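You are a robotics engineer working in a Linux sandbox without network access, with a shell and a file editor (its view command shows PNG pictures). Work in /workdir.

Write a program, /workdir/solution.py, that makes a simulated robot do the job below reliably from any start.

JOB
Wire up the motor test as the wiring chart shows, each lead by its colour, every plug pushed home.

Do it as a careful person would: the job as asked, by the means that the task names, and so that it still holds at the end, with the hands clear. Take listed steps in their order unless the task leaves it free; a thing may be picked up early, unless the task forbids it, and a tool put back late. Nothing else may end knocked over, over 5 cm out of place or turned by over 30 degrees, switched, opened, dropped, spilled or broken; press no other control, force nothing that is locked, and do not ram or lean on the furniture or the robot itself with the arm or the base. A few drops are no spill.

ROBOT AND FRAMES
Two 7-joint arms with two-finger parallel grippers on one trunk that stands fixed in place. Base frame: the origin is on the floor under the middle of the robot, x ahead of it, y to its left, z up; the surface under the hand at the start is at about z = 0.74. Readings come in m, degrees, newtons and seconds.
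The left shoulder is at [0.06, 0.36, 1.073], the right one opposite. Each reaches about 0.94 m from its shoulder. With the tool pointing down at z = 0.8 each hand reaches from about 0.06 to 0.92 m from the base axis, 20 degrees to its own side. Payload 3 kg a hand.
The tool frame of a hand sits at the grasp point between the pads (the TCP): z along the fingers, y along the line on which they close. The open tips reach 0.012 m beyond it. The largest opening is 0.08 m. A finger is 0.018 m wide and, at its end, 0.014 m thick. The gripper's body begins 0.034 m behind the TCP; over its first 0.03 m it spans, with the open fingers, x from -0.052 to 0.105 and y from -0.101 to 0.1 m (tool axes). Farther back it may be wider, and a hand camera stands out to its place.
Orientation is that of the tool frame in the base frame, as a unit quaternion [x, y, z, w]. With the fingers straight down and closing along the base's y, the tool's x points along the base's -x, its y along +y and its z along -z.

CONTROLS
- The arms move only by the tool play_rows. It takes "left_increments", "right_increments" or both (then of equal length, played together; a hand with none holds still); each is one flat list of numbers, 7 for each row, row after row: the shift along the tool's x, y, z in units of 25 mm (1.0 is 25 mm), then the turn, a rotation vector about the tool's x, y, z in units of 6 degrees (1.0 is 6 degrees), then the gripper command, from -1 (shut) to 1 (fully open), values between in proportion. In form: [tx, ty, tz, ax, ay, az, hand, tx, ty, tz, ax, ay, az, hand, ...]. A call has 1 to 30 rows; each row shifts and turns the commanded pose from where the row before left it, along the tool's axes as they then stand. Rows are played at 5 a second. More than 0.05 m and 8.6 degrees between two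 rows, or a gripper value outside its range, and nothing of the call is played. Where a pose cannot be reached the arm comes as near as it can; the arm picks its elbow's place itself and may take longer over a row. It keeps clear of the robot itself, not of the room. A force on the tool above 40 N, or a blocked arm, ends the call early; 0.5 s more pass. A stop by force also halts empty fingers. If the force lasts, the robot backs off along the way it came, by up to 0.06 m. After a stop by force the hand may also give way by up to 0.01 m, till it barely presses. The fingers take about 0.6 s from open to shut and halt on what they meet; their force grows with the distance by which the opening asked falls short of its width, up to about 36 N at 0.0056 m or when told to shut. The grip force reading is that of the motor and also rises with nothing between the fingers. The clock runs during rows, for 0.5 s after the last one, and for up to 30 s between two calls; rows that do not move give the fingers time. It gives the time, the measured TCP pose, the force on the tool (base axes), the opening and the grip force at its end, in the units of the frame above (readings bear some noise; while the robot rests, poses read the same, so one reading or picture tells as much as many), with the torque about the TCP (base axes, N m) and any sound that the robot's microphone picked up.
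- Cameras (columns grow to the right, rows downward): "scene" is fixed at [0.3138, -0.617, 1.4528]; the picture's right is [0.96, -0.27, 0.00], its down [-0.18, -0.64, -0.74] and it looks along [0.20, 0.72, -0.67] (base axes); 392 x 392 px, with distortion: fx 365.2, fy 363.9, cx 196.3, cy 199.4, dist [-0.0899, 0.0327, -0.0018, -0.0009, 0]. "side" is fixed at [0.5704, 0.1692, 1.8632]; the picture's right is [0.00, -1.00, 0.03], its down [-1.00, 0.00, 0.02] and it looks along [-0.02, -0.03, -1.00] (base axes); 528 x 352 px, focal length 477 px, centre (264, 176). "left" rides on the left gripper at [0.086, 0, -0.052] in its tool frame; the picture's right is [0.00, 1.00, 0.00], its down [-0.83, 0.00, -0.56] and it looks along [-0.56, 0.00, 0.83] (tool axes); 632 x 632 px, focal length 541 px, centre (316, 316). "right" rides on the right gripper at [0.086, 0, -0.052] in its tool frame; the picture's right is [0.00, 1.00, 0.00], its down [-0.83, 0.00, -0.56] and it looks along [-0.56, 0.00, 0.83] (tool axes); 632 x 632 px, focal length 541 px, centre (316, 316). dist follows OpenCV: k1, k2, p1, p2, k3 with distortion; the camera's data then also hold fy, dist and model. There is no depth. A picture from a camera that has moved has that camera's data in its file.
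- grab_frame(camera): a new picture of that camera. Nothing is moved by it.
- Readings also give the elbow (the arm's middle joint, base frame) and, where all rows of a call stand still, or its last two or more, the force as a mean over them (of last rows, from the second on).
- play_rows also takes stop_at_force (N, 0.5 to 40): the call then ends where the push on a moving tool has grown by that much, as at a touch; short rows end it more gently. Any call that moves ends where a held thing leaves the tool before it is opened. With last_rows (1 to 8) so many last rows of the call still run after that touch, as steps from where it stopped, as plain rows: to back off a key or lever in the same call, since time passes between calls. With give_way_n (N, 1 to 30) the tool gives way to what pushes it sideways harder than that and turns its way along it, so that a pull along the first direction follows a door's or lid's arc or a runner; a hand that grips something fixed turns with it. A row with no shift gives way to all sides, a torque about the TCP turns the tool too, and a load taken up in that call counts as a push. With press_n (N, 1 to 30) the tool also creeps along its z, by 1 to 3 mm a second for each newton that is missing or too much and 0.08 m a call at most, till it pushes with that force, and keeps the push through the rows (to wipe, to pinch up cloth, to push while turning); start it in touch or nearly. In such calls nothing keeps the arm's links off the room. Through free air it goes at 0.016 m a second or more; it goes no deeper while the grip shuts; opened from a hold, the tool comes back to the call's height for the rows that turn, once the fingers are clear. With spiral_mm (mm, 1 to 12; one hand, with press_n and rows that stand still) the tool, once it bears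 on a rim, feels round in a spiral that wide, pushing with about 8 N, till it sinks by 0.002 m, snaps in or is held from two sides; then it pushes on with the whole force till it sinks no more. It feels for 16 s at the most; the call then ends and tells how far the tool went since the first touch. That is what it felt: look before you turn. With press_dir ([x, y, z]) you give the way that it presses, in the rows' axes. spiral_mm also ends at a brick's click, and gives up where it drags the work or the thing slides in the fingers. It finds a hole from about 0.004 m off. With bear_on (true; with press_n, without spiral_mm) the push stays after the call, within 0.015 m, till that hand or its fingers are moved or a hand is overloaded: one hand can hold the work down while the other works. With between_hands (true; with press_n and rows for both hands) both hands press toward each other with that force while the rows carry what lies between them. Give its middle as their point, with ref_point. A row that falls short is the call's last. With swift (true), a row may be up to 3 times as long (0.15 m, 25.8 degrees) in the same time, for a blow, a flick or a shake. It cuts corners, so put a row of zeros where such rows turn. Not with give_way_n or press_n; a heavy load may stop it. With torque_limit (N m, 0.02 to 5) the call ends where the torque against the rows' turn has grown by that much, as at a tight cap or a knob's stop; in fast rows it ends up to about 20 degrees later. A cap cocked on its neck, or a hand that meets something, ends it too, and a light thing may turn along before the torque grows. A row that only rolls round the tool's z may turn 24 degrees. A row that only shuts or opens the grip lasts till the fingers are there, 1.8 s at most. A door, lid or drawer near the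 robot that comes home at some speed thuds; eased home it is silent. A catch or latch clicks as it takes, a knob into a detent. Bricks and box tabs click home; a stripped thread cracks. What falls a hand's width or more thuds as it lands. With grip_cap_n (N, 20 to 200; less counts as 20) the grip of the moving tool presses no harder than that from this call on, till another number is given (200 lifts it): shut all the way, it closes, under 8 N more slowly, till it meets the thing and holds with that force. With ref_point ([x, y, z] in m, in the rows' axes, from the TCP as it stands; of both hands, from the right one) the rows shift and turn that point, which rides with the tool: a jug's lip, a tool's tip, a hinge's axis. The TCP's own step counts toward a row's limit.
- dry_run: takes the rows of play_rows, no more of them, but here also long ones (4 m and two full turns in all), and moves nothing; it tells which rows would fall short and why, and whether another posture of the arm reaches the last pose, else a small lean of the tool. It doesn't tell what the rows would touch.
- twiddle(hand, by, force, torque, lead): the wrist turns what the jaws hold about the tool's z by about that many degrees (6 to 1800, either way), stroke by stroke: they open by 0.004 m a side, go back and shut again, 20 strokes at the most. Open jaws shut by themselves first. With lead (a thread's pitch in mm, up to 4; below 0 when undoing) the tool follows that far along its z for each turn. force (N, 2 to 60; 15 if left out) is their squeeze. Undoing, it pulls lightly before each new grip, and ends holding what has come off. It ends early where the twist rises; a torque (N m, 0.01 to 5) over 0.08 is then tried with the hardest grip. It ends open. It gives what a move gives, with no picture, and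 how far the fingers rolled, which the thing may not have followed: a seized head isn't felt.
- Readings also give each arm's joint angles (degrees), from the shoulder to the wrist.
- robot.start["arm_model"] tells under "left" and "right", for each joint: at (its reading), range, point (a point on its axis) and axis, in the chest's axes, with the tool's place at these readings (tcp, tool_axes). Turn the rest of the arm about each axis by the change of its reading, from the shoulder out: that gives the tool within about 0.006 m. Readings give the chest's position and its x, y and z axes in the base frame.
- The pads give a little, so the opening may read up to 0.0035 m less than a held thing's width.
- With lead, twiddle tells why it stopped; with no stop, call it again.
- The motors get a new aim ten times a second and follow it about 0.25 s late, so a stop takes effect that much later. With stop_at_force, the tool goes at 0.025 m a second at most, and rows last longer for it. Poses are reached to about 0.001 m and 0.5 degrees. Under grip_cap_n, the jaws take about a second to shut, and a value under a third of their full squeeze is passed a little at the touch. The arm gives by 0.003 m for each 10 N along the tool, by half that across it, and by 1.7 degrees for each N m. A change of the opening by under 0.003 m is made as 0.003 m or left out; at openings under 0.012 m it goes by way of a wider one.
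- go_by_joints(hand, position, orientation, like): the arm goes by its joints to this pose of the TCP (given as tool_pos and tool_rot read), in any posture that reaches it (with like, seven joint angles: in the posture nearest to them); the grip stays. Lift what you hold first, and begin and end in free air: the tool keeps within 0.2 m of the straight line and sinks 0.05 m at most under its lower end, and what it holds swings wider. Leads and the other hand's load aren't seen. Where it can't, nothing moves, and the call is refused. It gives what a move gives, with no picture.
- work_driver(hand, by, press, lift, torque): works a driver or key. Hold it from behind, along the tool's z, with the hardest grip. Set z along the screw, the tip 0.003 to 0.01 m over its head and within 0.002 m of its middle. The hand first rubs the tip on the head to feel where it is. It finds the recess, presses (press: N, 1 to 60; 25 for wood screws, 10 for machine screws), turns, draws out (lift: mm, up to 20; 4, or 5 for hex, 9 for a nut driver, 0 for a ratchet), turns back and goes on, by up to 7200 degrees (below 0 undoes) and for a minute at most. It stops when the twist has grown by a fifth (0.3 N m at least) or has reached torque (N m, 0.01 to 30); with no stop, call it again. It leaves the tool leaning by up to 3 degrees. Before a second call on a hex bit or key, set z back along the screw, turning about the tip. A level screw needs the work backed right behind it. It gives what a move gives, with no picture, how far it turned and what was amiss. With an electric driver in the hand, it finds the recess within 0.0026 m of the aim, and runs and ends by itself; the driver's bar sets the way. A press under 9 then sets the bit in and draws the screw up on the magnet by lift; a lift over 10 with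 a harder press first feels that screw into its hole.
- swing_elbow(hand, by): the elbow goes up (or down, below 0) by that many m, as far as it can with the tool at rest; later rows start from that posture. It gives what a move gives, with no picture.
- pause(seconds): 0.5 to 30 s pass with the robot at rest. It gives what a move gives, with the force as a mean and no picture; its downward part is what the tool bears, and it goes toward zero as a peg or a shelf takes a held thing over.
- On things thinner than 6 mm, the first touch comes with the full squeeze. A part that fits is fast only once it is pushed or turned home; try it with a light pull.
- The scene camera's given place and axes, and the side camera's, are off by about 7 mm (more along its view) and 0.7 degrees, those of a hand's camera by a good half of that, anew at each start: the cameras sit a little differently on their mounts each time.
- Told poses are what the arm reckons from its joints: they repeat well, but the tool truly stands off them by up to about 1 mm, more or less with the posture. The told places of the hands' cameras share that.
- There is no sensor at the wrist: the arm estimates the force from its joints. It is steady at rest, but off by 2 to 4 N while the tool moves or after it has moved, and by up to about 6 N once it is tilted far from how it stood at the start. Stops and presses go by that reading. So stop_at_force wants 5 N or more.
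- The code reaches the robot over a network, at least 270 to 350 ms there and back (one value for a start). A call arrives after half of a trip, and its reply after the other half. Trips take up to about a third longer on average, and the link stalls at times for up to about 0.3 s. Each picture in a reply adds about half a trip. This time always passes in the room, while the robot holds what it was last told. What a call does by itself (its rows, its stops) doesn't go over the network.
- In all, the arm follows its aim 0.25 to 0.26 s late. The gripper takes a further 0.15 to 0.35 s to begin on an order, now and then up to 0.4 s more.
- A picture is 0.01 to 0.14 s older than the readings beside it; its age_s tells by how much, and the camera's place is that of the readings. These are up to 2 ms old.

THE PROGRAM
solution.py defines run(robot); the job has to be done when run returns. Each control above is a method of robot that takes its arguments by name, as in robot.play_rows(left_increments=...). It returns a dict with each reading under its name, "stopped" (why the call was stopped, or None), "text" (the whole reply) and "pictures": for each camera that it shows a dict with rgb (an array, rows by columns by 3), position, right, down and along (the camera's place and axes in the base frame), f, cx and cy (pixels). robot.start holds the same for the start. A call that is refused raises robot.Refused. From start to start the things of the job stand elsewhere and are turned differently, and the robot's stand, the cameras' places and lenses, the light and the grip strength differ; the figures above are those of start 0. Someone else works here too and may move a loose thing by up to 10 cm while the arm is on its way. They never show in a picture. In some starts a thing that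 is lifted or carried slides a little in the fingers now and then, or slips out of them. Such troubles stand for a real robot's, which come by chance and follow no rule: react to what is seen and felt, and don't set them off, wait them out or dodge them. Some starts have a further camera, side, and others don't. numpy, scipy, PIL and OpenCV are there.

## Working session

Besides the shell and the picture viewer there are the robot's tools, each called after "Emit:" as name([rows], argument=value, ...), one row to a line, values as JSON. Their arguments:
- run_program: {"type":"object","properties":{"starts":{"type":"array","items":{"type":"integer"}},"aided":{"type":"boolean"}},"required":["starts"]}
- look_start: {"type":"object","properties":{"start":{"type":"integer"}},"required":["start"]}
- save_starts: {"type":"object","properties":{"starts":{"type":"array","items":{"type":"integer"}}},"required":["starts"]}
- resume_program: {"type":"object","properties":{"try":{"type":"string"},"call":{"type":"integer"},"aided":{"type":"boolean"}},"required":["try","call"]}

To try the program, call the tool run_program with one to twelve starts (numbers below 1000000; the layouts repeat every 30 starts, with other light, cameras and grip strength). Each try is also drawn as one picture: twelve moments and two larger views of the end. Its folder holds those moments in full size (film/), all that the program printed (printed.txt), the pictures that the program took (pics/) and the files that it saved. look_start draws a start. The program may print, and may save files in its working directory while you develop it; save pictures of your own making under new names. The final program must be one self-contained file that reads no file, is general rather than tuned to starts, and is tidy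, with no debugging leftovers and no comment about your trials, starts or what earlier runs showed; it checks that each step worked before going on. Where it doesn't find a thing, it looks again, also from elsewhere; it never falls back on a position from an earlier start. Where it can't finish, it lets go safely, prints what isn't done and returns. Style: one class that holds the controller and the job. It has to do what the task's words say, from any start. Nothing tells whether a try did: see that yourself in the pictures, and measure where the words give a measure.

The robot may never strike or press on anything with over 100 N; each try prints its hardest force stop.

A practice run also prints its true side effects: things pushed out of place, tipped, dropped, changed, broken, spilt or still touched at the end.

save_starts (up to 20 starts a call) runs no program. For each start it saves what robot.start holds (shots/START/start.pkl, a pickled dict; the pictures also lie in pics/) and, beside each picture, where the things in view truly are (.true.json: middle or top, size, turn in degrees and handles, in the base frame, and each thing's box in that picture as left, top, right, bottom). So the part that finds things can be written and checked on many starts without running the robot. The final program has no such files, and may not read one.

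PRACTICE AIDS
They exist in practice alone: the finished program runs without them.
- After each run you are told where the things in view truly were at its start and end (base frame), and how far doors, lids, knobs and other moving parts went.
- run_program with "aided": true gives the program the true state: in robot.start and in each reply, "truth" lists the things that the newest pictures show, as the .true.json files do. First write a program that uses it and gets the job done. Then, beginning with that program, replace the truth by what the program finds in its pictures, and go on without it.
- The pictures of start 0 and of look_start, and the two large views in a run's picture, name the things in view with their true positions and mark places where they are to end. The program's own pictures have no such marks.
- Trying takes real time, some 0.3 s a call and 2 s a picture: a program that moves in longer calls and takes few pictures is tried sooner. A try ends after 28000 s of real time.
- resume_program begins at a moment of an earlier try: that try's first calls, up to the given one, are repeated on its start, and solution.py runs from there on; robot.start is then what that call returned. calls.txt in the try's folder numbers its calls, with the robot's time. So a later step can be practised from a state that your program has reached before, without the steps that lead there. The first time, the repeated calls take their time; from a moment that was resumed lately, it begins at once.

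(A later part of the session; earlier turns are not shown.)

View /workdir/v/a.png

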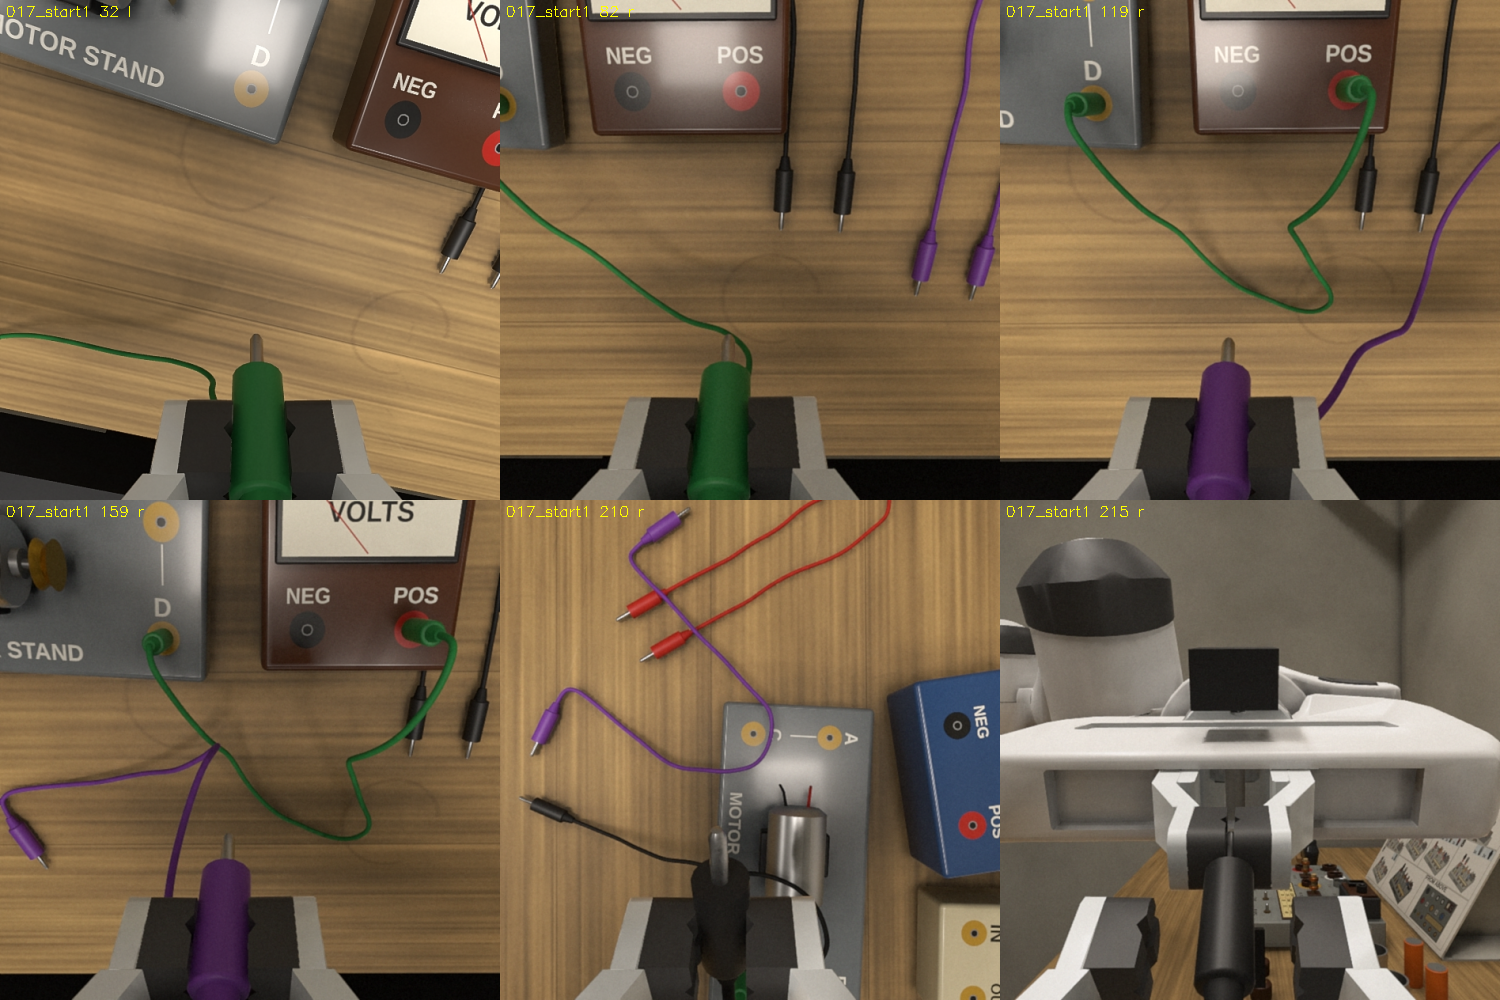

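```bash
cd /workdir && wc -l src/*.py && cat src/a_head.py src/b_motion.py
```

```text
  146 src/a_head.py
  177 src/b_motion.py
  396 src/c_vision.py
  570 src/d_job.py
   44 src/z_dev.py
 1333 total
"""Wires up the motor test as its wiring chart shows.

The hand cameras find the boxes, the leads and the chart. Each plug is picked off the table across
its barrel, turned in the air till it points along the fingers (the other hand holds its pin
meanwhile), aimed at its socket by sight and touch, and pressed home.

Lengths are in metres, angles in degrees. A hand's attitude is (yaw, roll, tilt) from "fingers down,
camera toward the robot". A plug is placed by the middle of its barrel's front face and by its axis,
which points to the tip of the pin.
"""
from itertools import combinations, product
from types import SimpleNamespace as Thing

import cv2
import numpy as np
from scipy.optimize import least_squares, minimize
from scipy.spatial import cKDTree
from scipy.spatial.transform import Rotation

SIDE = {"left": 1, "right": -1}
OTHER = {"left": "right", "right": "left"}
UP = np.array([0.0, 0.0, 1.0])
DOWN = np.diag([-1.0, 1.0, -1.0])
CAMERA_PLACE = np.array([0.0864, 0.0, -0.052])
CAMERA_AXIS = np.array([-0.5627, 0.0, 0.8267])
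TABLE = 0.74
RADIUS, BARREL, PIN = 0.006, 0.028, 0.014
LYING = TABLE + RADIUS
BITE = 0.0092           # how far beyond the TCP a barrel is taken from the table
PROUD = 0.021           # how far beyond the TCP a barrel's face stands for plugging
HANG = 0.47             # from the TCP down to the tip of a lead's other plug
TURNING_HEIGHT = 1.02

# Colours as chroma, (r - g, g - b) / (r + g + b), once the table is balanced to WOOD_RGB.
WOOD_RGB = np.array([1.25, 1.0, 0.675])
WOOD = np.array([0.082, 0.108])
LEADS = {"black": (0.02, 0.03), "red": (0.47, 0.045), "yellow": (0.105, 0.295),
         "blue": (-0.125, -0.215), "green": (-0.29, 0.245), "purple": (0.17, -0.21)}
# Paints of the boxes: chroma, and brightness as a share of the table's.
PAINTS = {"blue": (-0.13, -0.22, 0.6), "cream": (0.02, 0.07, 1.6), "black": (0.02, 0.03, 0.3),
          "brown": (0.17, 0.05, 0.5), "grey": (-0.015, 0.0, 0.95), "white": (0.015, 0.04, 1.7),
          "red": (0.47, 0.02, 0.8), "brass": (0.11, 0.24, 1.1)}
# Boxes in their own axes, x away from the reader. Areas are (x0, x1, y0, y1).
METER = dict(top=0.791, body=(-0.022, 0.1, -0.051, 0.051), humps=[],
             marks=[("white", (0.037, 0.097, -0.043, 0.043))],
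             sockets={"NEG": (0, 0.028, "black"), "POS": (0, -0.028, "red")})
BOXES = {
    "supply": dict(top=0.811, paint="blue", body=(-0.025, 0.101, -0.069, 0.069),
                   humps=[(0.827, (0.045, 0.073, -0.052, -0.024))],
                   marks=[("black", (0.047, 0.071, -0.049, -0.027))],
                   sockets={"NEG": (0, 0.035, "black"), "POS": (0, -0.035, "red")}),
    "switch": dict(top=0.791, paint="cream", body=(-0.025, 0.082, -0.044, 0.044),
                   humps=[(0.805, (0.036, 0.06, -0.016, 0.016))],
                   marks=[("black", (0.039, 0.057, -0.013, 0.013)),
                          ("red", (0.042, 0.057, -0.001, 0.01))],
                   sockets={"IN": (0, 0.024, "brass"), "OUT": (0, -0.024, "brass")}),
    "ammeter": dict(METER, paint="black"),
    "voltmeter": dict(METER, paint="brown"),
    "stand": dict(top=0.773, paint="grey", body=(-0.054, 0.064, -0.121, 0.121), marks=[],
                  humps=[(0.825, (-0.02, 0.031, -0.06, 0.045))],
                  sockets={"A": (0.03, 0.095, "brass"), "B": (0.03, -0.095, "brass"),
                           "C": (-0.03, 0.095, "brass"), "D": (-0.03, -0.095, "brass")}),
}
BACK_ROW = ["supply NEG", "supply POS", "switch IN", "switch OUT", "ammeter NEG", "ammeter POS"]


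class Setback(Exception):
    """A step did not work."""


def unit(vector):
    return vector / (np.linalg.norm(vector, axis=-1, keepdims=True) + 1e-12)


def span(a, b):
    """Distance between two places as seen from above."""
    return float(np.hypot(a[0] - b[0], a[1] - b[1]))


def heading(angle):
    return np.array([np.cos(np.radians(angle)), np.sin(np.radians(angle)), 0.0])


def bearing(vector):
    return float(np.degrees(np.arctan2(vector[1], vector[0])))


def wrap(angle):
    return (angle + 180) % 360 - 180


def turned(yaw, roll=0.0, tilt=0.0):
    return Rotation.from_euler("ZXY", [yaw, roll, tilt], degrees=True).as_matrix()


def tool_axes(attitude):
    return turned(*attitude) @ DOWN


def goal(place, attitude, opening=None, step=0.045):
    return Thing(place=np.array(place, float), attitude=np.array(attitude, float),
                 opening=opening, step=step)


def lattice(xs, ys, z=0.0):
    x, y = np.meshgrid(xs, ys, indexing="ij")
    return np.stack([x, y, np.full(x.shape, z)], -1)


def within(points, area):
    x, y = points[..., 0], points[..., 1]
    return (x > area[0]) & (x < area[1]) & (y > area[2]) & (y < area[3])


def pixels(view, points):
    local = (points - view.place) @ view.axes
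    return local[..., :2] / np.maximum(local[..., 2:], 1e-3) * view.focal + view.centre


def on_plane(view, pixel, point, normal=UP):
    ray = view.axes @ np.append((np.asarray(pixel) - view.centre) / view.focal, 1.0)
    return view.place + ray * ((point - view.place) @ normal) / (ray @ normal)


def sample(image, where):
    """The image's values at pixel places of any shape; zero outside."""
    flat = np.asarray(where, "f4").reshape(-1, 2)
    padded = np.pad(flat, ((0, -len(flat) % 1024), (0, 0))).reshape(-1, 1024, 2)
    values = cv2.remap(image, padded, None, cv2.INTER_LINEAR)
    return values.reshape((-1,) + image.shape[2:])[:len(flat)].reshape(
        np.shape(where)[:-1] + image.shape[2:])


def blur(image, sigma):
    return cv2.GaussianBlur(np.asarray(image, "f4"), (0, 0), sigma)


def peaks(score, count, apart):
    """Indices of the highest separate maxima."""
    score = score.copy()
    for _ in range(count):
        i, j = np.unravel_index(score.argmax(), score.shape)
        yield i, j
        score[max(i - apart, 0):i + apart, max(j - apart, 0):j + apart] = -np.inf


class Wiring:
    """The controller of both arms, and the job."""

    def __init__(self, robot):
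        self.robot = robot
        self.state = robot.start
        self.opening = {hand: self.width(hand) for hand in SIDE}
        self.cameras = {}
        self.boxes = {}
        self.chart = {}
        self.overview = []
        self.home = {}
        self.loose = {}
        self.held = {}
        self.laid = {}
        self.cables = {}
        self.clutter = np.zeros((0, 3))
        self.misses = []
        self.stuck = set()

    # ------------------------------------------------------------------ moving

    def place(self, hand):
        return np.array(self.state[hand + "_tool_pos"], float)

    def axes(self, hand):
        return Rotation.from_quat(self.state[hand + "_tool_rot"]).as_matrix()

    def attitude(self, hand):
        yaw, roll, tilt = Rotation.from_matrix(self.axes(hand) @ DOWN).as_euler("ZXY", degrees=True)
        return np.array([self.wrist_yaw(hand, yaw), roll, tilt])

    def width(self, hand):
        return self.state[hand + "_opening"]

    def force(self, hand):
        return np.array(self.state[hand + "_ft_force"], float)

    @staticmethod
    def wrist_yaw(hand, yaw):
        """The same yaw, counted the way round that the wrist can turn."""
        return SIDE[hand] * ((SIDE[hand] * yaw + 237.5) % 360 - 237.5)

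    @staticmethod
    def shoulder(hand):
        return np.array([0.06, 0.36 * SIDE[hand], 1.073])

    def yaw_range(self, hand, place):
        """The inward yaws that the wrist allows with the fingers down."""
        swing = -SIDE[hand] * bearing(place - self.shoulder(hand))
        return max(-192 - swing, -232), min(102 - swing, 117)

    def reaches(self, hand, place, yaw=None):
        low, high = self.yaw_range(hand, place)
        return (0.3 < span(place, self.shoulder(hand)) < 0.795
                and (yaw is None or low <= SIDE[hand] * self.wrist_yaw(hand, yaw) <= high))

    def row(self, hand, shift=(0, 0, 0), turn=(0, 0, 0)):
        return [*(np.asarray(shift) / 0.025), *(np.asarray(turn) / 6), self.opening[hand] / 0.04 - 1]

    def rows_to(self, hand, goals):
        place, attitude, axes, rows = self.place(hand), self.attitude(hand), self.axes(hand), []
        for target in goals:
            if target.opening is not None:
                self.opening[hand] = target.opening
            shift, turn = target.place - place, target.attitude - attitude
            angle = np.hypot(turn[0], turn[2]) + abs(turn[1])
            count = max(1, int(np.ceil(max(np.linalg.norm(shift) / target.step, angle / 8.3))))
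            for k in range(1, count + 1):
                new = tool_axes(attitude + turn * k / count)
                rows.append(self.row(hand, axes.T @ shift / count,
                                     Rotation.from_matrix(axes.T @ new).as_rotvec(degrees=True)))
                axes = new
            place, attitude = target.place, target.attitude
        return rows

    def play(self, rows, settle=0, **options):
        """Plays the rows of one hand or both; tells whether all of them ran."""
        count = max(len(some) for some in rows.values()) + settle
        rows = {hand: some + [self.row(hand)] * (count - len(some)) for hand, some in rows.items()}
        for first in range(0, count, 30):
            flat = {hand + "_increments": [float(v) for row in some[first:first + 30] for v in row]
                    for hand, some in rows.items()}
            try:
                self.state = self.robot.play_rows(**flat, **options)
            except self.robot.Refused as refusal:
                raise Setback(f"a move was refused: {refusal}") from None
            if self.state["stopped"]:
                note("STOP", self.state["stopped"][:260])  #D
                return False
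        return True

    def move(self, plan, settle=0, **options):
        """Takes each hand in the plan through its goals; tells whether all arrived."""
        ran = self.play({hand: self.rows_to(hand, goals) for hand, goals in plan.items()},
                        settle, **options)
        for hand, goals in plan.items():  #D
            note("   move", hand, goals[-1].place, goals[-1].attitude.round(), "err", ((self.place(hand) - goals[-1].place) * 1000).round(1), "F", self.force(hand), "w", self.width(hand), "q", np.round(self.state[hand + "_joint angles"]).astype(int))  #D
        return ran and all(self.is_at(hand, goals[-1]) for hand, goals in plan.items())

    def is_at(self, hand, target):
        return (np.linalg.norm(self.place(hand) - target.place) < 0.012
                and np.abs(self.attitude(hand) - target.attitude).max() < 3)

    def must_move(self, plan, settle=0):
        if not self.move(plan, settle):
            raise Setback("an arm did not get where it was sent")

    def set_fingers(self, hand, opening):
        self.opening[hand] = opening
        self.play({hand: [self.row(hand)] * 2})
        if opening == 0 and self.state[hand + "_grasp_force"] < 15:
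            self.play({hand: [self.row(hand)] * 3})
        note("   fingers", hand, opening, self.width(hand), self.state[hand + "_grasp_force"])  #D
        return self.width(hand)

    def aloft(self, hand, target, height=0.97):
        """Goals that take a hand up, over and down to the target."""
        here, goals = self.place(hand), []
        if span(here, target.place) > 0.03 or np.abs(self.attitude(hand) - target.attitude).max() > 15:
            if here[2] < height - 0.02:
                goals.append(goal([*here[:2], height], self.attitude(hand)))
            if target.place[2] < height:
                goals.append(goal([*target.place[:2], height], target.attitude, target.opening))
        return goals + [target]

    def parking(self, hand):
        """Goals that take a hand out of the other one's way."""
        return self.aloft(hand, goal([0.42, 0.46 * SIDE[hand], 1.1], self.attitude(hand)), 1.0)

    def drift(self, hand):
        """How far the upper arm has rolled; rows let it creep toward the joints' limits."""
        return abs(self.state[hand + "_joint angles"][2])

    def unwind(self, hand, target):
        """Goes by the joints to the target, into the posture with the elbow up."""
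        swing = -SIDE[hand] * bearing(target.place - self.shoulder(hand))
        try:
            self.state = self.robot.go_by_joints(
                hand=hand, position=target.place.tolist(),
                orientation=Rotation.from_matrix(tool_axes(target.attitude)).as_quat().tolist(),
                like=[swing, -15, 0, 135, 0, 55, float(swing + SIDE[hand] * target.attitude[0])])
            note("   unwind", hand, np.round(self.state[hand + "_joint angles"]).astype(int), self.state["stopped"])  #D
        except self.robot.Refused:
            note("   unwind refused", hand, target.place, target.attitude)  #D
            pass

    def send(self, targets):
        """Sends empty hands to their targets, and a hand with none out of the way; tells if they arrived."""
        for stuck in (False, True):
            drifted = [hand for hand in targets if stuck or self.drift(hand) > 25]
            if drifted:
                self.clear_hands([hand for hand in SIDE if hand not in targets or len(targets) > 1])
            for hand in drifted:
                place = targets[hand].place
                self.unwind(hand, goal([*place[:2], max(place[2], 1.0)], targets[hand].attitude))
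            if self.move({hand: self.aloft(hand, targets[hand]) if hand in targets else self.parking(hand)
                          for hand in SIDE}):
                return True
        return False

    def clear_hands(self, parked=SIDE):
        """Parks these hands and lifts any other."""
        plan = {}
        for hand in SIDE:
            here = self.place(hand)
            goals = self.parking(hand) if hand in parked else [goal([*here[:2], max(here[2], 1.0)], self.attitude(hand))]
            if not self.is_at(hand, goals[-1]):
                plan[hand] = goals
        if plan:
            self.move(plan)

    @staticmethod
    def viewpoint(point, distance, yaw=0.0, tilt=22.0, opening=0.044):
        axes = tool_axes((yaw, 0, tilt))
        return goal(point - axes @ (CAMERA_AXIS * distance + CAMERA_PLACE), (yaw, 0, tilt), opening)
```

```bash
cd /workdir && cat src/c_vision.py
```

```text
    # ------------------------------------------------------------------ seeing

    def snapshot(self, hand):
        picture = self.robot.grab_frame(camera=hand)["pictures"][hand]
        return Thing(hand=hand, rgb=picture["rgb"].astype("f4"), focal=picture["f"],
                     centre=np.array([picture["cx"], picture["cy"]]) - 0.5,
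                     place=np.array(picture["position"], float),
                     axes=np.array([picture[key] for key in ("right", "down", "along")], float).T,
                     tool=self.place(hand), tool_axes=self.axes(hand), width=self.width(hand))

    def calibrate(self, shots):
        """Finds a hand camera's colour cast, and from the pads' edges its true place on the hand."""
        shot = shots[0]
        grey = blur(np.mean([np.log(s.rgb.mean(2) + 20) for s in shots], 0), 1.3)
        across, down = cv2.Sobel(grey, cv2.CV_32F, 1, 0) / 8, cv2.Sobel(grey, cv2.CV_32F, 0, 1) / 8
        half, edges = np.mean([s.width for s in shots]) / 2, []
        for side in (-1, 1):
            for start, end, slope in (((0.009, 0.0092, -0.0055), (0.009, 0.0092, 0.0065), side * across),
                                      ((0.007, 0.00815, -0.0065), (-0.007, 0.00815, -0.0065), side * across),
                                      ((0.009, 0.002, 0.0084), (0.009, 0.008, 0.0084), -0.5 * down)):
                points = (np.linspace(start, end, 10) + [0, half, 0]) * [1, side, 1]
                edges.append(((points @ shot.tool_axes.T + shot.tool - shot.place) @ shot.axes, slope))

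        def match(shifts, roll=0.0):
            total = 0
            for points, slope in edges:
                local = (points - shifts[:, None]) @ turned(roll)
                found = sample(slope, local[..., :2] / local[..., 2:] * shot.focal + shot.centre)
                total = total + np.sqrt(np.maximum(found.mean(1), 1e-4))
            return total / len(edges)

        shifts = np.concatenate([lattice(np.arange(-0.012, 0.012, 0.0003), np.arange(-0.013, 0.013, 0.0004),
                                         depth).reshape(-1, 3) for depth in np.arange(-0.018, 0.018, 0.0007)])
        first = np.append(shifts[match(shifts).argmax()] * 1000, 0)
        best = minimize(lambda x: -match(x[None, :3] / 1000, x[3])[0], first, method="Nelder-Mead",
                        options=dict(initial_simplex=np.vstack([first, first + 0.3 * np.eye(4)]),
                                     xatol=0.01, fatol=1e-6))
        table = np.median(np.concatenate([s.rgb[20:300:4, ::4].reshape(-1, 3) for s in shots]), 0)
        gain = WOOD_RGB / table
        gain /= gain.mean()
        note("calibrate", shot.hand, best.x.round(2), round(-best.fun, 2), gain.round(2), table)  #D
        return Thing(shift=best.x[:3] / 1000, roll=best.x[3], gain=gain.astype("f4"),
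                     level=float(table @ gain + 18), quality=-best.fun)

    def develop(self, shot):
        """Adds the true camera pose, chroma and brightness, and a mask of the own fingers."""
        camera = self.cameras[shot.hand]
        view = Thing(**vars(shot))
        view.place, view.axes = shot.place + shot.axes @ camera.shift, shot.axes @ turned(camera.roll)
        view.rgb = shot.rgb * camera.gain + 6
        soft = blur(view.rgb, 0.7)
        total = soft.sum(2)
        chroma = -np.diff(soft, axis=2) / total[..., None]
        wooden = np.linalg.norm(chroma - WOOD, axis=2) < 0.035
        level = np.median(total[wooden]) if wooden.mean() > 0.15 else 0.8 * camera.level
        view.tones = np.dstack([chroma, np.log(total / level)]).astype("f4")
        view.free = np.ones(total.shape, "f4")
        for side in (-1, 1):
            corners = np.array([(x, side * (shot.width / 2 + y), z) for x in (-0.0095, 0.0095) for y, z in (
                (-0.0005, 0.011), (0.013, 0.011), (-0.0005, -0.008), (0.018, -0.008), (0.012, -0.034),
                (0.036, -0.034))]) @ shot.tool_axes.T + shot.tool
            cv2.fillConvexPoly(view.free, cv2.convexHull(pixels(view, corners).astype("i4")), 0.0)
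        view.shares = {}
        return view

    def look(self, hand):
        return self.develop(self.snapshot(hand))

    @staticmethod
    def share(view, colour):
        """How much each pixel looks like a lead of this colour, from 0 to 1."""
        if colour not in view.shares:
            way = np.array(LEADS[colour]) - WOOD
            length = np.linalg.norm(way)
            offset = view.tones[..., :2] - WOOD
            along, beside = offset @ way / length ** 2, offset @ [-way[1], way[0]] / length
            if colour == "black":
                dark = -view.tones[..., 2]
                share = (np.clip(2 * dark + 1.6 * np.minimum(along, 1) - 1.2, 0, 1) * np.clip(along / 0.3, 0, 1)
                         * np.clip(4 * dark - 0.4, 0, 1) * np.clip(4.4 - 2 * along, 0, 1))
            else:
                share = np.clip((along - 0.3) / 0.4, 0, 1)
            share *= np.exp(-0.5 * (beside / 0.07) ** 2)
            view.shares[colour] = share.astype("f4")
        return view.shares[colour]

    @staticmethod
    def find_ring(view, guess, reach=0.006):
        """The middle of the socket ring near the guess, and how clear it is."""
        circle = np.array([heading(angle) for angle in range(0, 360, 12)])
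        rings = np.array([0.0012, 0.0027, 0.0044, 0.0082, 0.0108])[:, None, None] * circle
        tones = view.tones * np.float32([1, 1, 0.15])
        centre = np.array(guess, float)
        for radius, pitch in ((reach, 0.0005), (0.0006, 0.0001)):
            steps = np.arange(-radius, radius + 1e-9, pitch)
            centres = (lattice(steps, steps) + centre).reshape(-1, 3)
            where = pixels(view, centres[:, None, None] + rings)
            seen = sample(tones, where)
            valid = sample(view.free, where[:, 4]) > 0.99

            def typical(values):
                return np.sort(values * valid, 1)[:, 5:24].mean(1)

            step = seen[:, 3] - seen[:, 4]
            outline = typical(np.einsum("nkc,nc->nk", step, unit(np.median(step, 1))))
            hole, rim, face = seen[:, 0, :, 2], seen[:, 1, :, 2], seen[:, 2, :, 2]
            core = np.maximum(typical(rim - np.maximum(hole, face)), 0.5 * typical(face - hole))
            score = outline + np.maximum(core, 0)
            centre = centres[score.argmax()]
        return centre, float(score.max())

    def cable_over(self, view, hole, colours):
        """The way from a hole to the cable that crosses its socket, if one does."""
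        circle = np.array([heading(angle) for angle in range(0, 360, 5)])
        chords = []
        for colour in colours:
            share = sample(self.share(view, colour), pixels(view, hole + np.multiply.outer((0.012, 0.0135), circle)))
            ridge = share.mean(0) - np.maximum(np.roll(share, 5, 1), np.roll(share, -5, 1)).mean(0)
            first = ridge.argmax()
            second = np.where(circle @ circle[first] < 0.5, ridge, 0).argmax()
            offset = 0.0127 * np.linalg.norm(circle[first] + circle[second]) / 2
            if ridge[second] > 0.15: note("   ridge", colour, ridge[first].round(2), ridge[second].round(2), offset.round(4))  #D
            if ridge[second] > 0.35 and offset < 0.009:
                way = unit(np.cross(circle[first] - circle[second], UP))
                chords.append((offset, way if way @ circle[first] > 0 else -way))
                note("cable", colour, "offset %.1f" % (offset * 1000), ridge[first].round(2), ridge[second].round(2))  #D
        return min(chords, key=lambda chord: chord[0])[1] if chords else None

    def socket(self, name):
        box, label = name.split()
        return self.on_box(self.boxes[box], *BOXES[box]["sockets"][label][:2])

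    @staticmethod
    def on_box(box, x, y):
        return box.place + turned(box.yaw) @ [x, y, 0]

    def match_box(self, name, views):
        """Matches a painted plan of the box to the views, then sets it by its socket rings."""
        model, pitch = BOXES[name], 0.002
        x0, x1, y0, y1 = model["body"]
        plan = lattice(np.arange(x0 + 0.004, x1 - 0.002, pitch), np.arange(y0 + 0.004, y1 - 0.002, pitch))
        weights = np.float32([1, 1, 0.02 if name == "stand" else 0.08])
        tone = {key: np.float32([a, b, np.log(c)]) * weights for key, (a, b, c) in PAINTS.items()}
        painted = np.zeros(plan.shape, "f4") + tone[model["paint"]]
        for paint, area in model["marks"]:
            painted[within(plan, area)] = tone[paint]
        for x, y, paint in model["sockets"].values():
            painted[np.linalg.norm(plan - [x, y, 0], axis=2) < 0.0095] = tone[paint]
        painted = blur(painted, 0.8)

        steps, middle = np.arange(-0.44, 0.44, pitch), np.array([0.63, 0.05, model["top"]])
        mosaic, cover = 0, 1e-6
        for view in views:
            where = pixels(view, lattice(steps, steps) + middle)
            glare = sample(blur(view.tones[..., 2], 5), where)
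            weight = 1e4 * (sample(view.free, where) * np.exp(
                -((where - view.centre) ** 2).sum(2) / 250 ** 2 - 6 * glare))[..., None]
            mosaic, cover = mosaic + weight * sample(blur(view.tones * weights, 1.5), where), cover + weight
        mosaic, guesses = (mosaic / cover).astype("f4"), []
        for yaw in range(-36, 37, 3):
            image = sample(mosaic, ((lattice(steps, steps) @ turned(yaw).T)[..., 1::-1] - steps[0]) / pitch)
            score = cv2.matchTemplate(image, painted, cv2.TM_CCOEFF_NORMED)
            mean = cv2.boxFilter(image[..., :2], -1, plan.shape[1::-1], anchor=(0, 0))
            score -= 3 * np.linalg.norm(mean - painted[..., :2].mean((0, 1)), axis=2)[:len(score), :score.shape[1]]
            for i, j in peaks(score, 2, 15):
                place = middle + turned(yaw) @ ([steps[i], steps[j], 0] - plan[0, 0])
                guesses.append(Thing(name=name, place=place, yaw=yaw, score=float(score[i, j])))
        rivals = []
        for guess in sorted(guesses, key=lambda g: -g.score):
            if len(rivals) < 3 and all(span(guess.place, rival.place) > 0.03 for rival in rivals):
                rivals.append(guess)
        for rival in rivals:
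            rival.score += 2 * min(self.set_by_rings(rival, views), 0.2)
        note("box", name, [(r.place[:2].round(3), round(r.yaw), round(r.score, 2)) for r in rivals])  #D
        return [rival for rival in rivals if rival.score > 0.5]

    def find_boxes(self, views):
        """Takes the best set of matches in which no two boxes share a place."""
        sets = [boxes for boxes in product(*(self.match_box(name, views) for name in BOXES))
                if all(span(self.on_box(a, 0.03, 0), self.on_box(b, 0.03, 0)) > 0.08
                       for a, b in combinations(boxes, 2))]
        if sets:
            self.boxes = {box.name: box for box in max(sets, key=lambda boxes: sum(b.score for b in boxes))}
        return bool(sets)

    def set_by_rings(self, box, views):
        """Shifts and turns a box onto the rings of its empty sockets; gives their mean clearness."""
        planned, found, scores = [], [], []
        for label, (x, y, _) in BOXES[box.name]["sockets"].items():
            if f"{box.name} {label}" not in self.home:
                guess = self.on_box(box, x, y)
                rings = [self.find_ring(view, guess) for view in views
                         if sample(view.free, pixels(view, guess)) > 0.99]
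                centre, score = max(rings, key=lambda ring: ring[1], default=(guess, 0.0))
                scores.append(score)
                if score > 0.05:
                    planned.append([x, y, 0])
                    found.append(centre)
        if len(found) > 1:
            a, b = np.array(planned) - np.mean(planned, 0), np.array(found) - np.mean(found, 0)
            box.yaw = bearing([(a * b).sum(), np.cross(a, b)[:, 2].sum()])
        if found:
            box.place = np.mean(found, 0) - turned(box.yaw) @ np.mean(planned, 0)
        return float(np.mean(scores)) if scores else 0.1

    def read_chart(self, view, foot):
        """Pairs the terminals by the colours of their dots on the chart, which leans near foot."""
        size = view.focal / np.linalg.norm(view.place - foot)
        paper = ((np.linalg.norm(view.tones[..., :2] - PAINTS["white"][:2], axis=2) < 0.05)
                 & (view.tones[..., 2] > np.percentile(view.tones[..., 2], 95) - 0.55)).astype("u1")
        clear = view.free * self.off_boxes(view)
        _, labels, stats, _ = cv2.connectedComponentsWithStats(cv2.morphologyEx(
            cv2.morphologyEx(paper * (clear > 0), cv2.MORPH_CLOSE, np.ones((5, 5))),
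            cv2.MORPH_OPEN, np.ones((5, 5))))
        if len(stats) < 2:
            return {}
        sheet = np.zeros(paper.shape, "f4")
        cv2.fillConvexPoly(sheet, cv2.convexHull(cv2.findNonZero(
            (labels == 1 + stats[1:, cv2.CC_STAT_AREA].argmax()).astype("u1"))), 1.0)
        steps = np.arange(-16, 17) / size
        radius = np.linalg.norm(lattice(steps, steps), axis=2)
        disc, halo = (radius < 0.0042).astype("f4"), ((radius > 0.008) & (radius < 0.012)).astype("f4")
        around = cv2.filter2D(paper.astype("f4"), -1, halo / halo.sum())
        white = np.median(view.tones[(sheet > 0) & (paper > 0)], 0)
        ink = np.clip((white[2] - 0.6 - view.tones[..., 2]) / 0.4, 0, 1) * (
            np.linalg.norm(view.tones[..., :2] - white[:2], axis=2) < 0.08)
        hues = {colour: unit(np.array(chroma) - white[:2]) for colour, chroma in LEADS.items() if colour != "black"}
        tint = view.tones[..., :2] - white[:2]
        dots = []
        for colour in LEADS:
            dyed = ink if colour == "black" else np.clip(
                np.linalg.norm(tint, axis=2) / 0.08 - 0.7, 0, 1) * (unit(tint) @ hues[colour] > 0.9)
            score = cv2.filter2D(dyed.astype("f4"), -1, disc / disc.sum()) * np.minimum(around / 0.6, 1)
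            score = blur(score * sheet * clear, 1)
            for i, j in peaks(score, 2, int(0.015 * size)):
                dots.append(Thing(colour=colour, score=score[i, j], place=on_plane(
                    view, (j, i), foot, unit(np.array([-1.0, 0.0, 0.6])))))
        note("dots", [(d.colour[:3], round(float(d.score), 2)) for d in dots])  #D
        if min(dot.score for dot in dots) < 0.55:
            return {}

        def misfit(row):
            places = np.array([dot.place for dot in row])
            return np.linalg.svd(places - places.mean(0))[1][1]

        back = sorted(min(combinations(dots, 6), key=misfit), key=lambda dot: -dot.place[1])
        along = unit(back[-1].place - back[0].place)
        front = sorted((dot for dot in dots if all(dot is not b for b in back)), key=lambda dot: dot.place @ along)

        def depth(dot):
            return np.linalg.norm(np.cross(dot.place - back[0].place, along))

        note('chart', misfit(back), [d.colour[:3] for d in back], [(d.colour[:3], round(depth(d), 3)) for d in front])  #D
        if misfit(back) > 0.022 or min(depth(dot) for dot in front) < 0.02:
            return {}
        order = back + sorted(front[:2], key=depth) + sorted(front[2:4], key=depth) + front[4:]
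        names = BACK_ROW + ["stand A", "stand C", "stand B", "stand D", "voltmeter NEG", "voltmeter POS"]
        return {colour: [name for name, dot in zip(names, order) if dot.colour == colour] for colour in LEADS}

    def find_plugs(self, view, colour, height=LYING):
        """The plugs of a colour that lie flat at this height, the clearest first."""
        share = self.share(view, colour) * view.free
        steps = np.arange(-0.4, 0.4, 0.0015)
        floor = lattice(steps, steps) + on_plane(view, view.centre, height * UP)
        image = sample(share, pixels(view, floor))
        likely = (blur(image, 2) > 0.5) & (blur(image, 10) < 0.6)
        middles = floor[likely & (self.ground(floor) < height)]
        layers = np.dstack([share, np.maximum(share, 0.5 * (1 - view.free))]) - 0.5

        def mean(layer, xs, ys, angle):
            points = lattice(np.linspace(*xs), [y * side for y in ys for side in (-1, 1)]).reshape(-1, 3)
            return sample(layers, pixels(view, middles[:, None] + points @ turned(angle).T))[..., layer].mean(1) + 0.5

        scores = np.zeros((36, len(middles)))
        for k in range(36 if len(middles) else 0):
            barrel = mean(0, (-0.012, 0.012, 7), (0.001, 0.004), k * 10)
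            flanks = mean(1, (-0.017, 0.017, 8), (0.0085, 0.011), k * 10)
            front = mean(1, (0.019, 0.026, 3), (0.003, 0.005), k * 10)
            neck = mean(0, (-0.028, -0.017, 5), (0.001,), k * 10)
            shoulders = mean(1, (-0.031, -0.022, 3), (0.005, 0.0075), k * 10)
            scores[k] = (barrel - flanks) * (1 - 0.8 * front) * (1 - 0.7 * shoulders) * (0.4 + 0.6 * neck)
        plugs = []
        while len(plugs) < 6 and scores.size and scores.max() > 0.3:
            k, n = np.unravel_index(scores.argmax(), scores.shape)
            axis = heading(k * 10)
            guess = Thing(colour=colour, front=middles[n] + axis * BARREL / 2, axis=axis)
            plug = self.fit_plug([view], guess, turned(k * 10), (3, 3, 0.3, 1, 10))
            plug.score = scores[k, n] * (0.6 * plug.sides + 0.4 * plug.face) * (0.5 + 0.5 * self.tail(view, plug))
            plugs.append(plug)
            scores[:, within((middles - middles[n]) @ turned(k * 10), (-0.028, 0.015, -0.008, 0.008))] = 0
        return sorted((plug for plug in plugs if plug.score > 0.2), key=lambda plug: -plug.score)

    def tail(self, view, plug):
        """How clearly a cable goes on from the back of a lying plug, from 0 to 1."""
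        lengths = np.linspace(0, 0.03, 12)
        points = np.array([[(-0.04 - lengths, shift + lengths * np.tan(np.radians(bend)) + beside, -lengths / 8)
                            for beside in (0, -0.005, 0.005)]
                           for shift in np.linspace(-0.003, 0.003, 7) for bend in range(-40, 41, 4)])
        where = pixels(view, plug.front + points.transpose(0, 1, 3, 2) @ turned(bearing(plug.axis)).T)
        if plug.colour == "black":
            seen = -sample(view.tones[..., 2], where) / 0.4
        else:
            seen = sample(self.share(view, plug.colour), where) / 0.6
        ridge = np.clip(seen[:, 0] - seen[:, 1:].max(1), 0, 1)
        return float(np.where(sample(view.free, where[:, 0]) > 0.5, ridge, 0.6).mean(1).max())

    @staticmethod
    def outline(view, front, axis, facing):
        """Pixels on a barrel's outline, their outward normals, and which end (or 0) they are on."""
        eye = view.place - front
        toward = unit(eye - axis * (eye @ axis))
        lean = np.degrees(np.arccos(RADIUS / (eye @ toward)))
        arc = 180 if facing else 0
        spots = [(-length, side * lean, 0) for side in (-1, 1) for length in np.linspace(0.001, 0.027, 14)]
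        spots += [(0, arc + side * angle, 1) for side in (-1, 1) for angle in range(28 if facing else 4, 70, 8)]
        spots += [(-BARREL, 180 - arc + side * angle, -1) for side in (-1, 1) for angle in (52, 60, 68)]
        along, angle, end = np.array(spots).T
        radial = (np.outer(np.cos(np.radians(angle)), toward)
                  + np.outer(np.sin(np.radians(angle)), np.cross(axis, toward)))
        points = front + np.outer(along, axis) + RADIUS * radial
        tangent = np.where(end[:, None] == 0, axis, np.cross(axis, radial))
        outward = np.where(end[:, None] == 0, radial, np.outer(end, axis))
        where = pixels(view, points)
        normal = unit(pixels(view, points + 1e-4 * tangent) - where)[:, ::-1] * [1, -1]
        normal *= np.sign(((pixels(view, points + 1e-4 * outward) - where) * normal).sum(1))[:, None]
        return where, normal, end

    def trace(self, view, colour, where, normal, scope):
        """Moves outline pixels along their normals onto the barrel's edge; tells how sure each is."""
        offsets = np.arange(-scope, scope + 0.01, 0.5)
        normal = normal[:, None]
        line = where[:, None] + offsets[:, None] * normal
        contrast = np.linalg.norm(np.sqrt(sample(view.rgb, line + 1.2 * normal))
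                                  - np.sqrt(sample(view.rgb, line - 1.2 * normal)), axis=2)
        share = self.share(view, colour)
        drop = sample(share, line - 3 * normal) - sample(share, line + 3 * normal)
        merit = (np.minimum(contrast, 2 + 0.2 * contrast) * np.clip(drop + 0.1, 0, 0.5)
                 * np.exp(-0.5 * (offsets / scope) ** 2))
        rough = offsets[merit.argmax(1)]
        weight = (contrast * np.exp(-0.5 * ((offsets - rough[:, None]) / 2) ** 2)) ** 4 + 1e-9
        offset = (weight * offsets).sum(1) / weight.sum(1)
        return where + offset[:, None] * normal[:, 0], np.clip((merit.max(1) - 0.15) / 0.4, 0, 1)

    def fit_plug(self, views, plug, frame, leeway):
        """Fits a barrel to the edges in the views.

        The frame's first axis lies along the plug. The leeway is how far off the guess may be: in
        shifts along the frame's axes (mm), then in turns about its second and third (degrees).
        """
        leeway = np.array(leeway, float)

        def posed(x):
            axis = Rotation.from_rotvec(frame @ [0, x[3], x[4]], degrees=True).apply(plug.axis)
            return plug.front + frame @ x[:3] / 1000 + (axis - plug.axis) * BARREL / 2, axis

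        def outlines(x):
            return [self.outline(view, *posed(x), (view.place - plug.front) @ plug.axis > 0) for view in views]

        def misses(x):
            return ((np.concatenate([line[0] for line in outlines(x)]) - edges) * normals).sum(1)

        def residuals(x):
            miss = misses(x)
            return np.append(0.85 * trust * np.sign(miss) * np.sqrt(np.log1p(miss ** 2)), x / leeway)

        x = np.zeros(5)
        for scope in (0.004, 0.002, 0.0008):
            lines = outlines(x)
            traced = [self.trace(view, plug.colour, where, normal,
                                 2 + scope * view.focal / np.linalg.norm(view.place - plug.front))
                      for view, (where, normal, _) in zip(views, lines)]
            edges, trust = map(np.concatenate, zip(*traced))
            _, normals, end = map(np.concatenate, zip(*lines))
            x = least_squares(residuals, x, x_scale=leeway, max_nfev=15, xtol=1e-3, ftol=1e-3).x
        agree = trust * (np.abs(misses(x)) < 1.5)
        front, axis = posed(x)
        return Thing(colour=plug.colour, front=front, axis=axis, change=x,
                     sides=float(agree[end == 0].mean()), face=float(agree[end == 1].mean()))

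    def ground(self, points):
        """Height of the table or of the box top under these points."""
        height = np.full(points.shape[:-1], TABLE)
        for name, box in self.boxes.items():
            height[within((points - box.place) @ turned(box.yaw), BOXES[name]["body"])] = BOXES[name]["top"]
        return height

    def off_boxes(self, view, margin=0.005):
        """Mask of the pixels that show no box."""
        mask = np.ones(view.free.shape, "f4")
        for name, box in self.boxes.items():
            for top, (x0, x1, y0, y1) in [(BOXES[name]["top"], BOXES[name]["body"])] + BOXES[name]["humps"]:
                corners = [self.on_box(box, x, y) + UP * (z - box.place[2]) for x, y, z in product(
                    (x0 - margin, x1 + margin), (y0 - margin, y1 + margin), (TABLE, top))]
                cv2.fillConvexPoly(mask, cv2.convexHull(pixels(view, np.array(corners)).astype("i4")), 0.0)
        return mask
```

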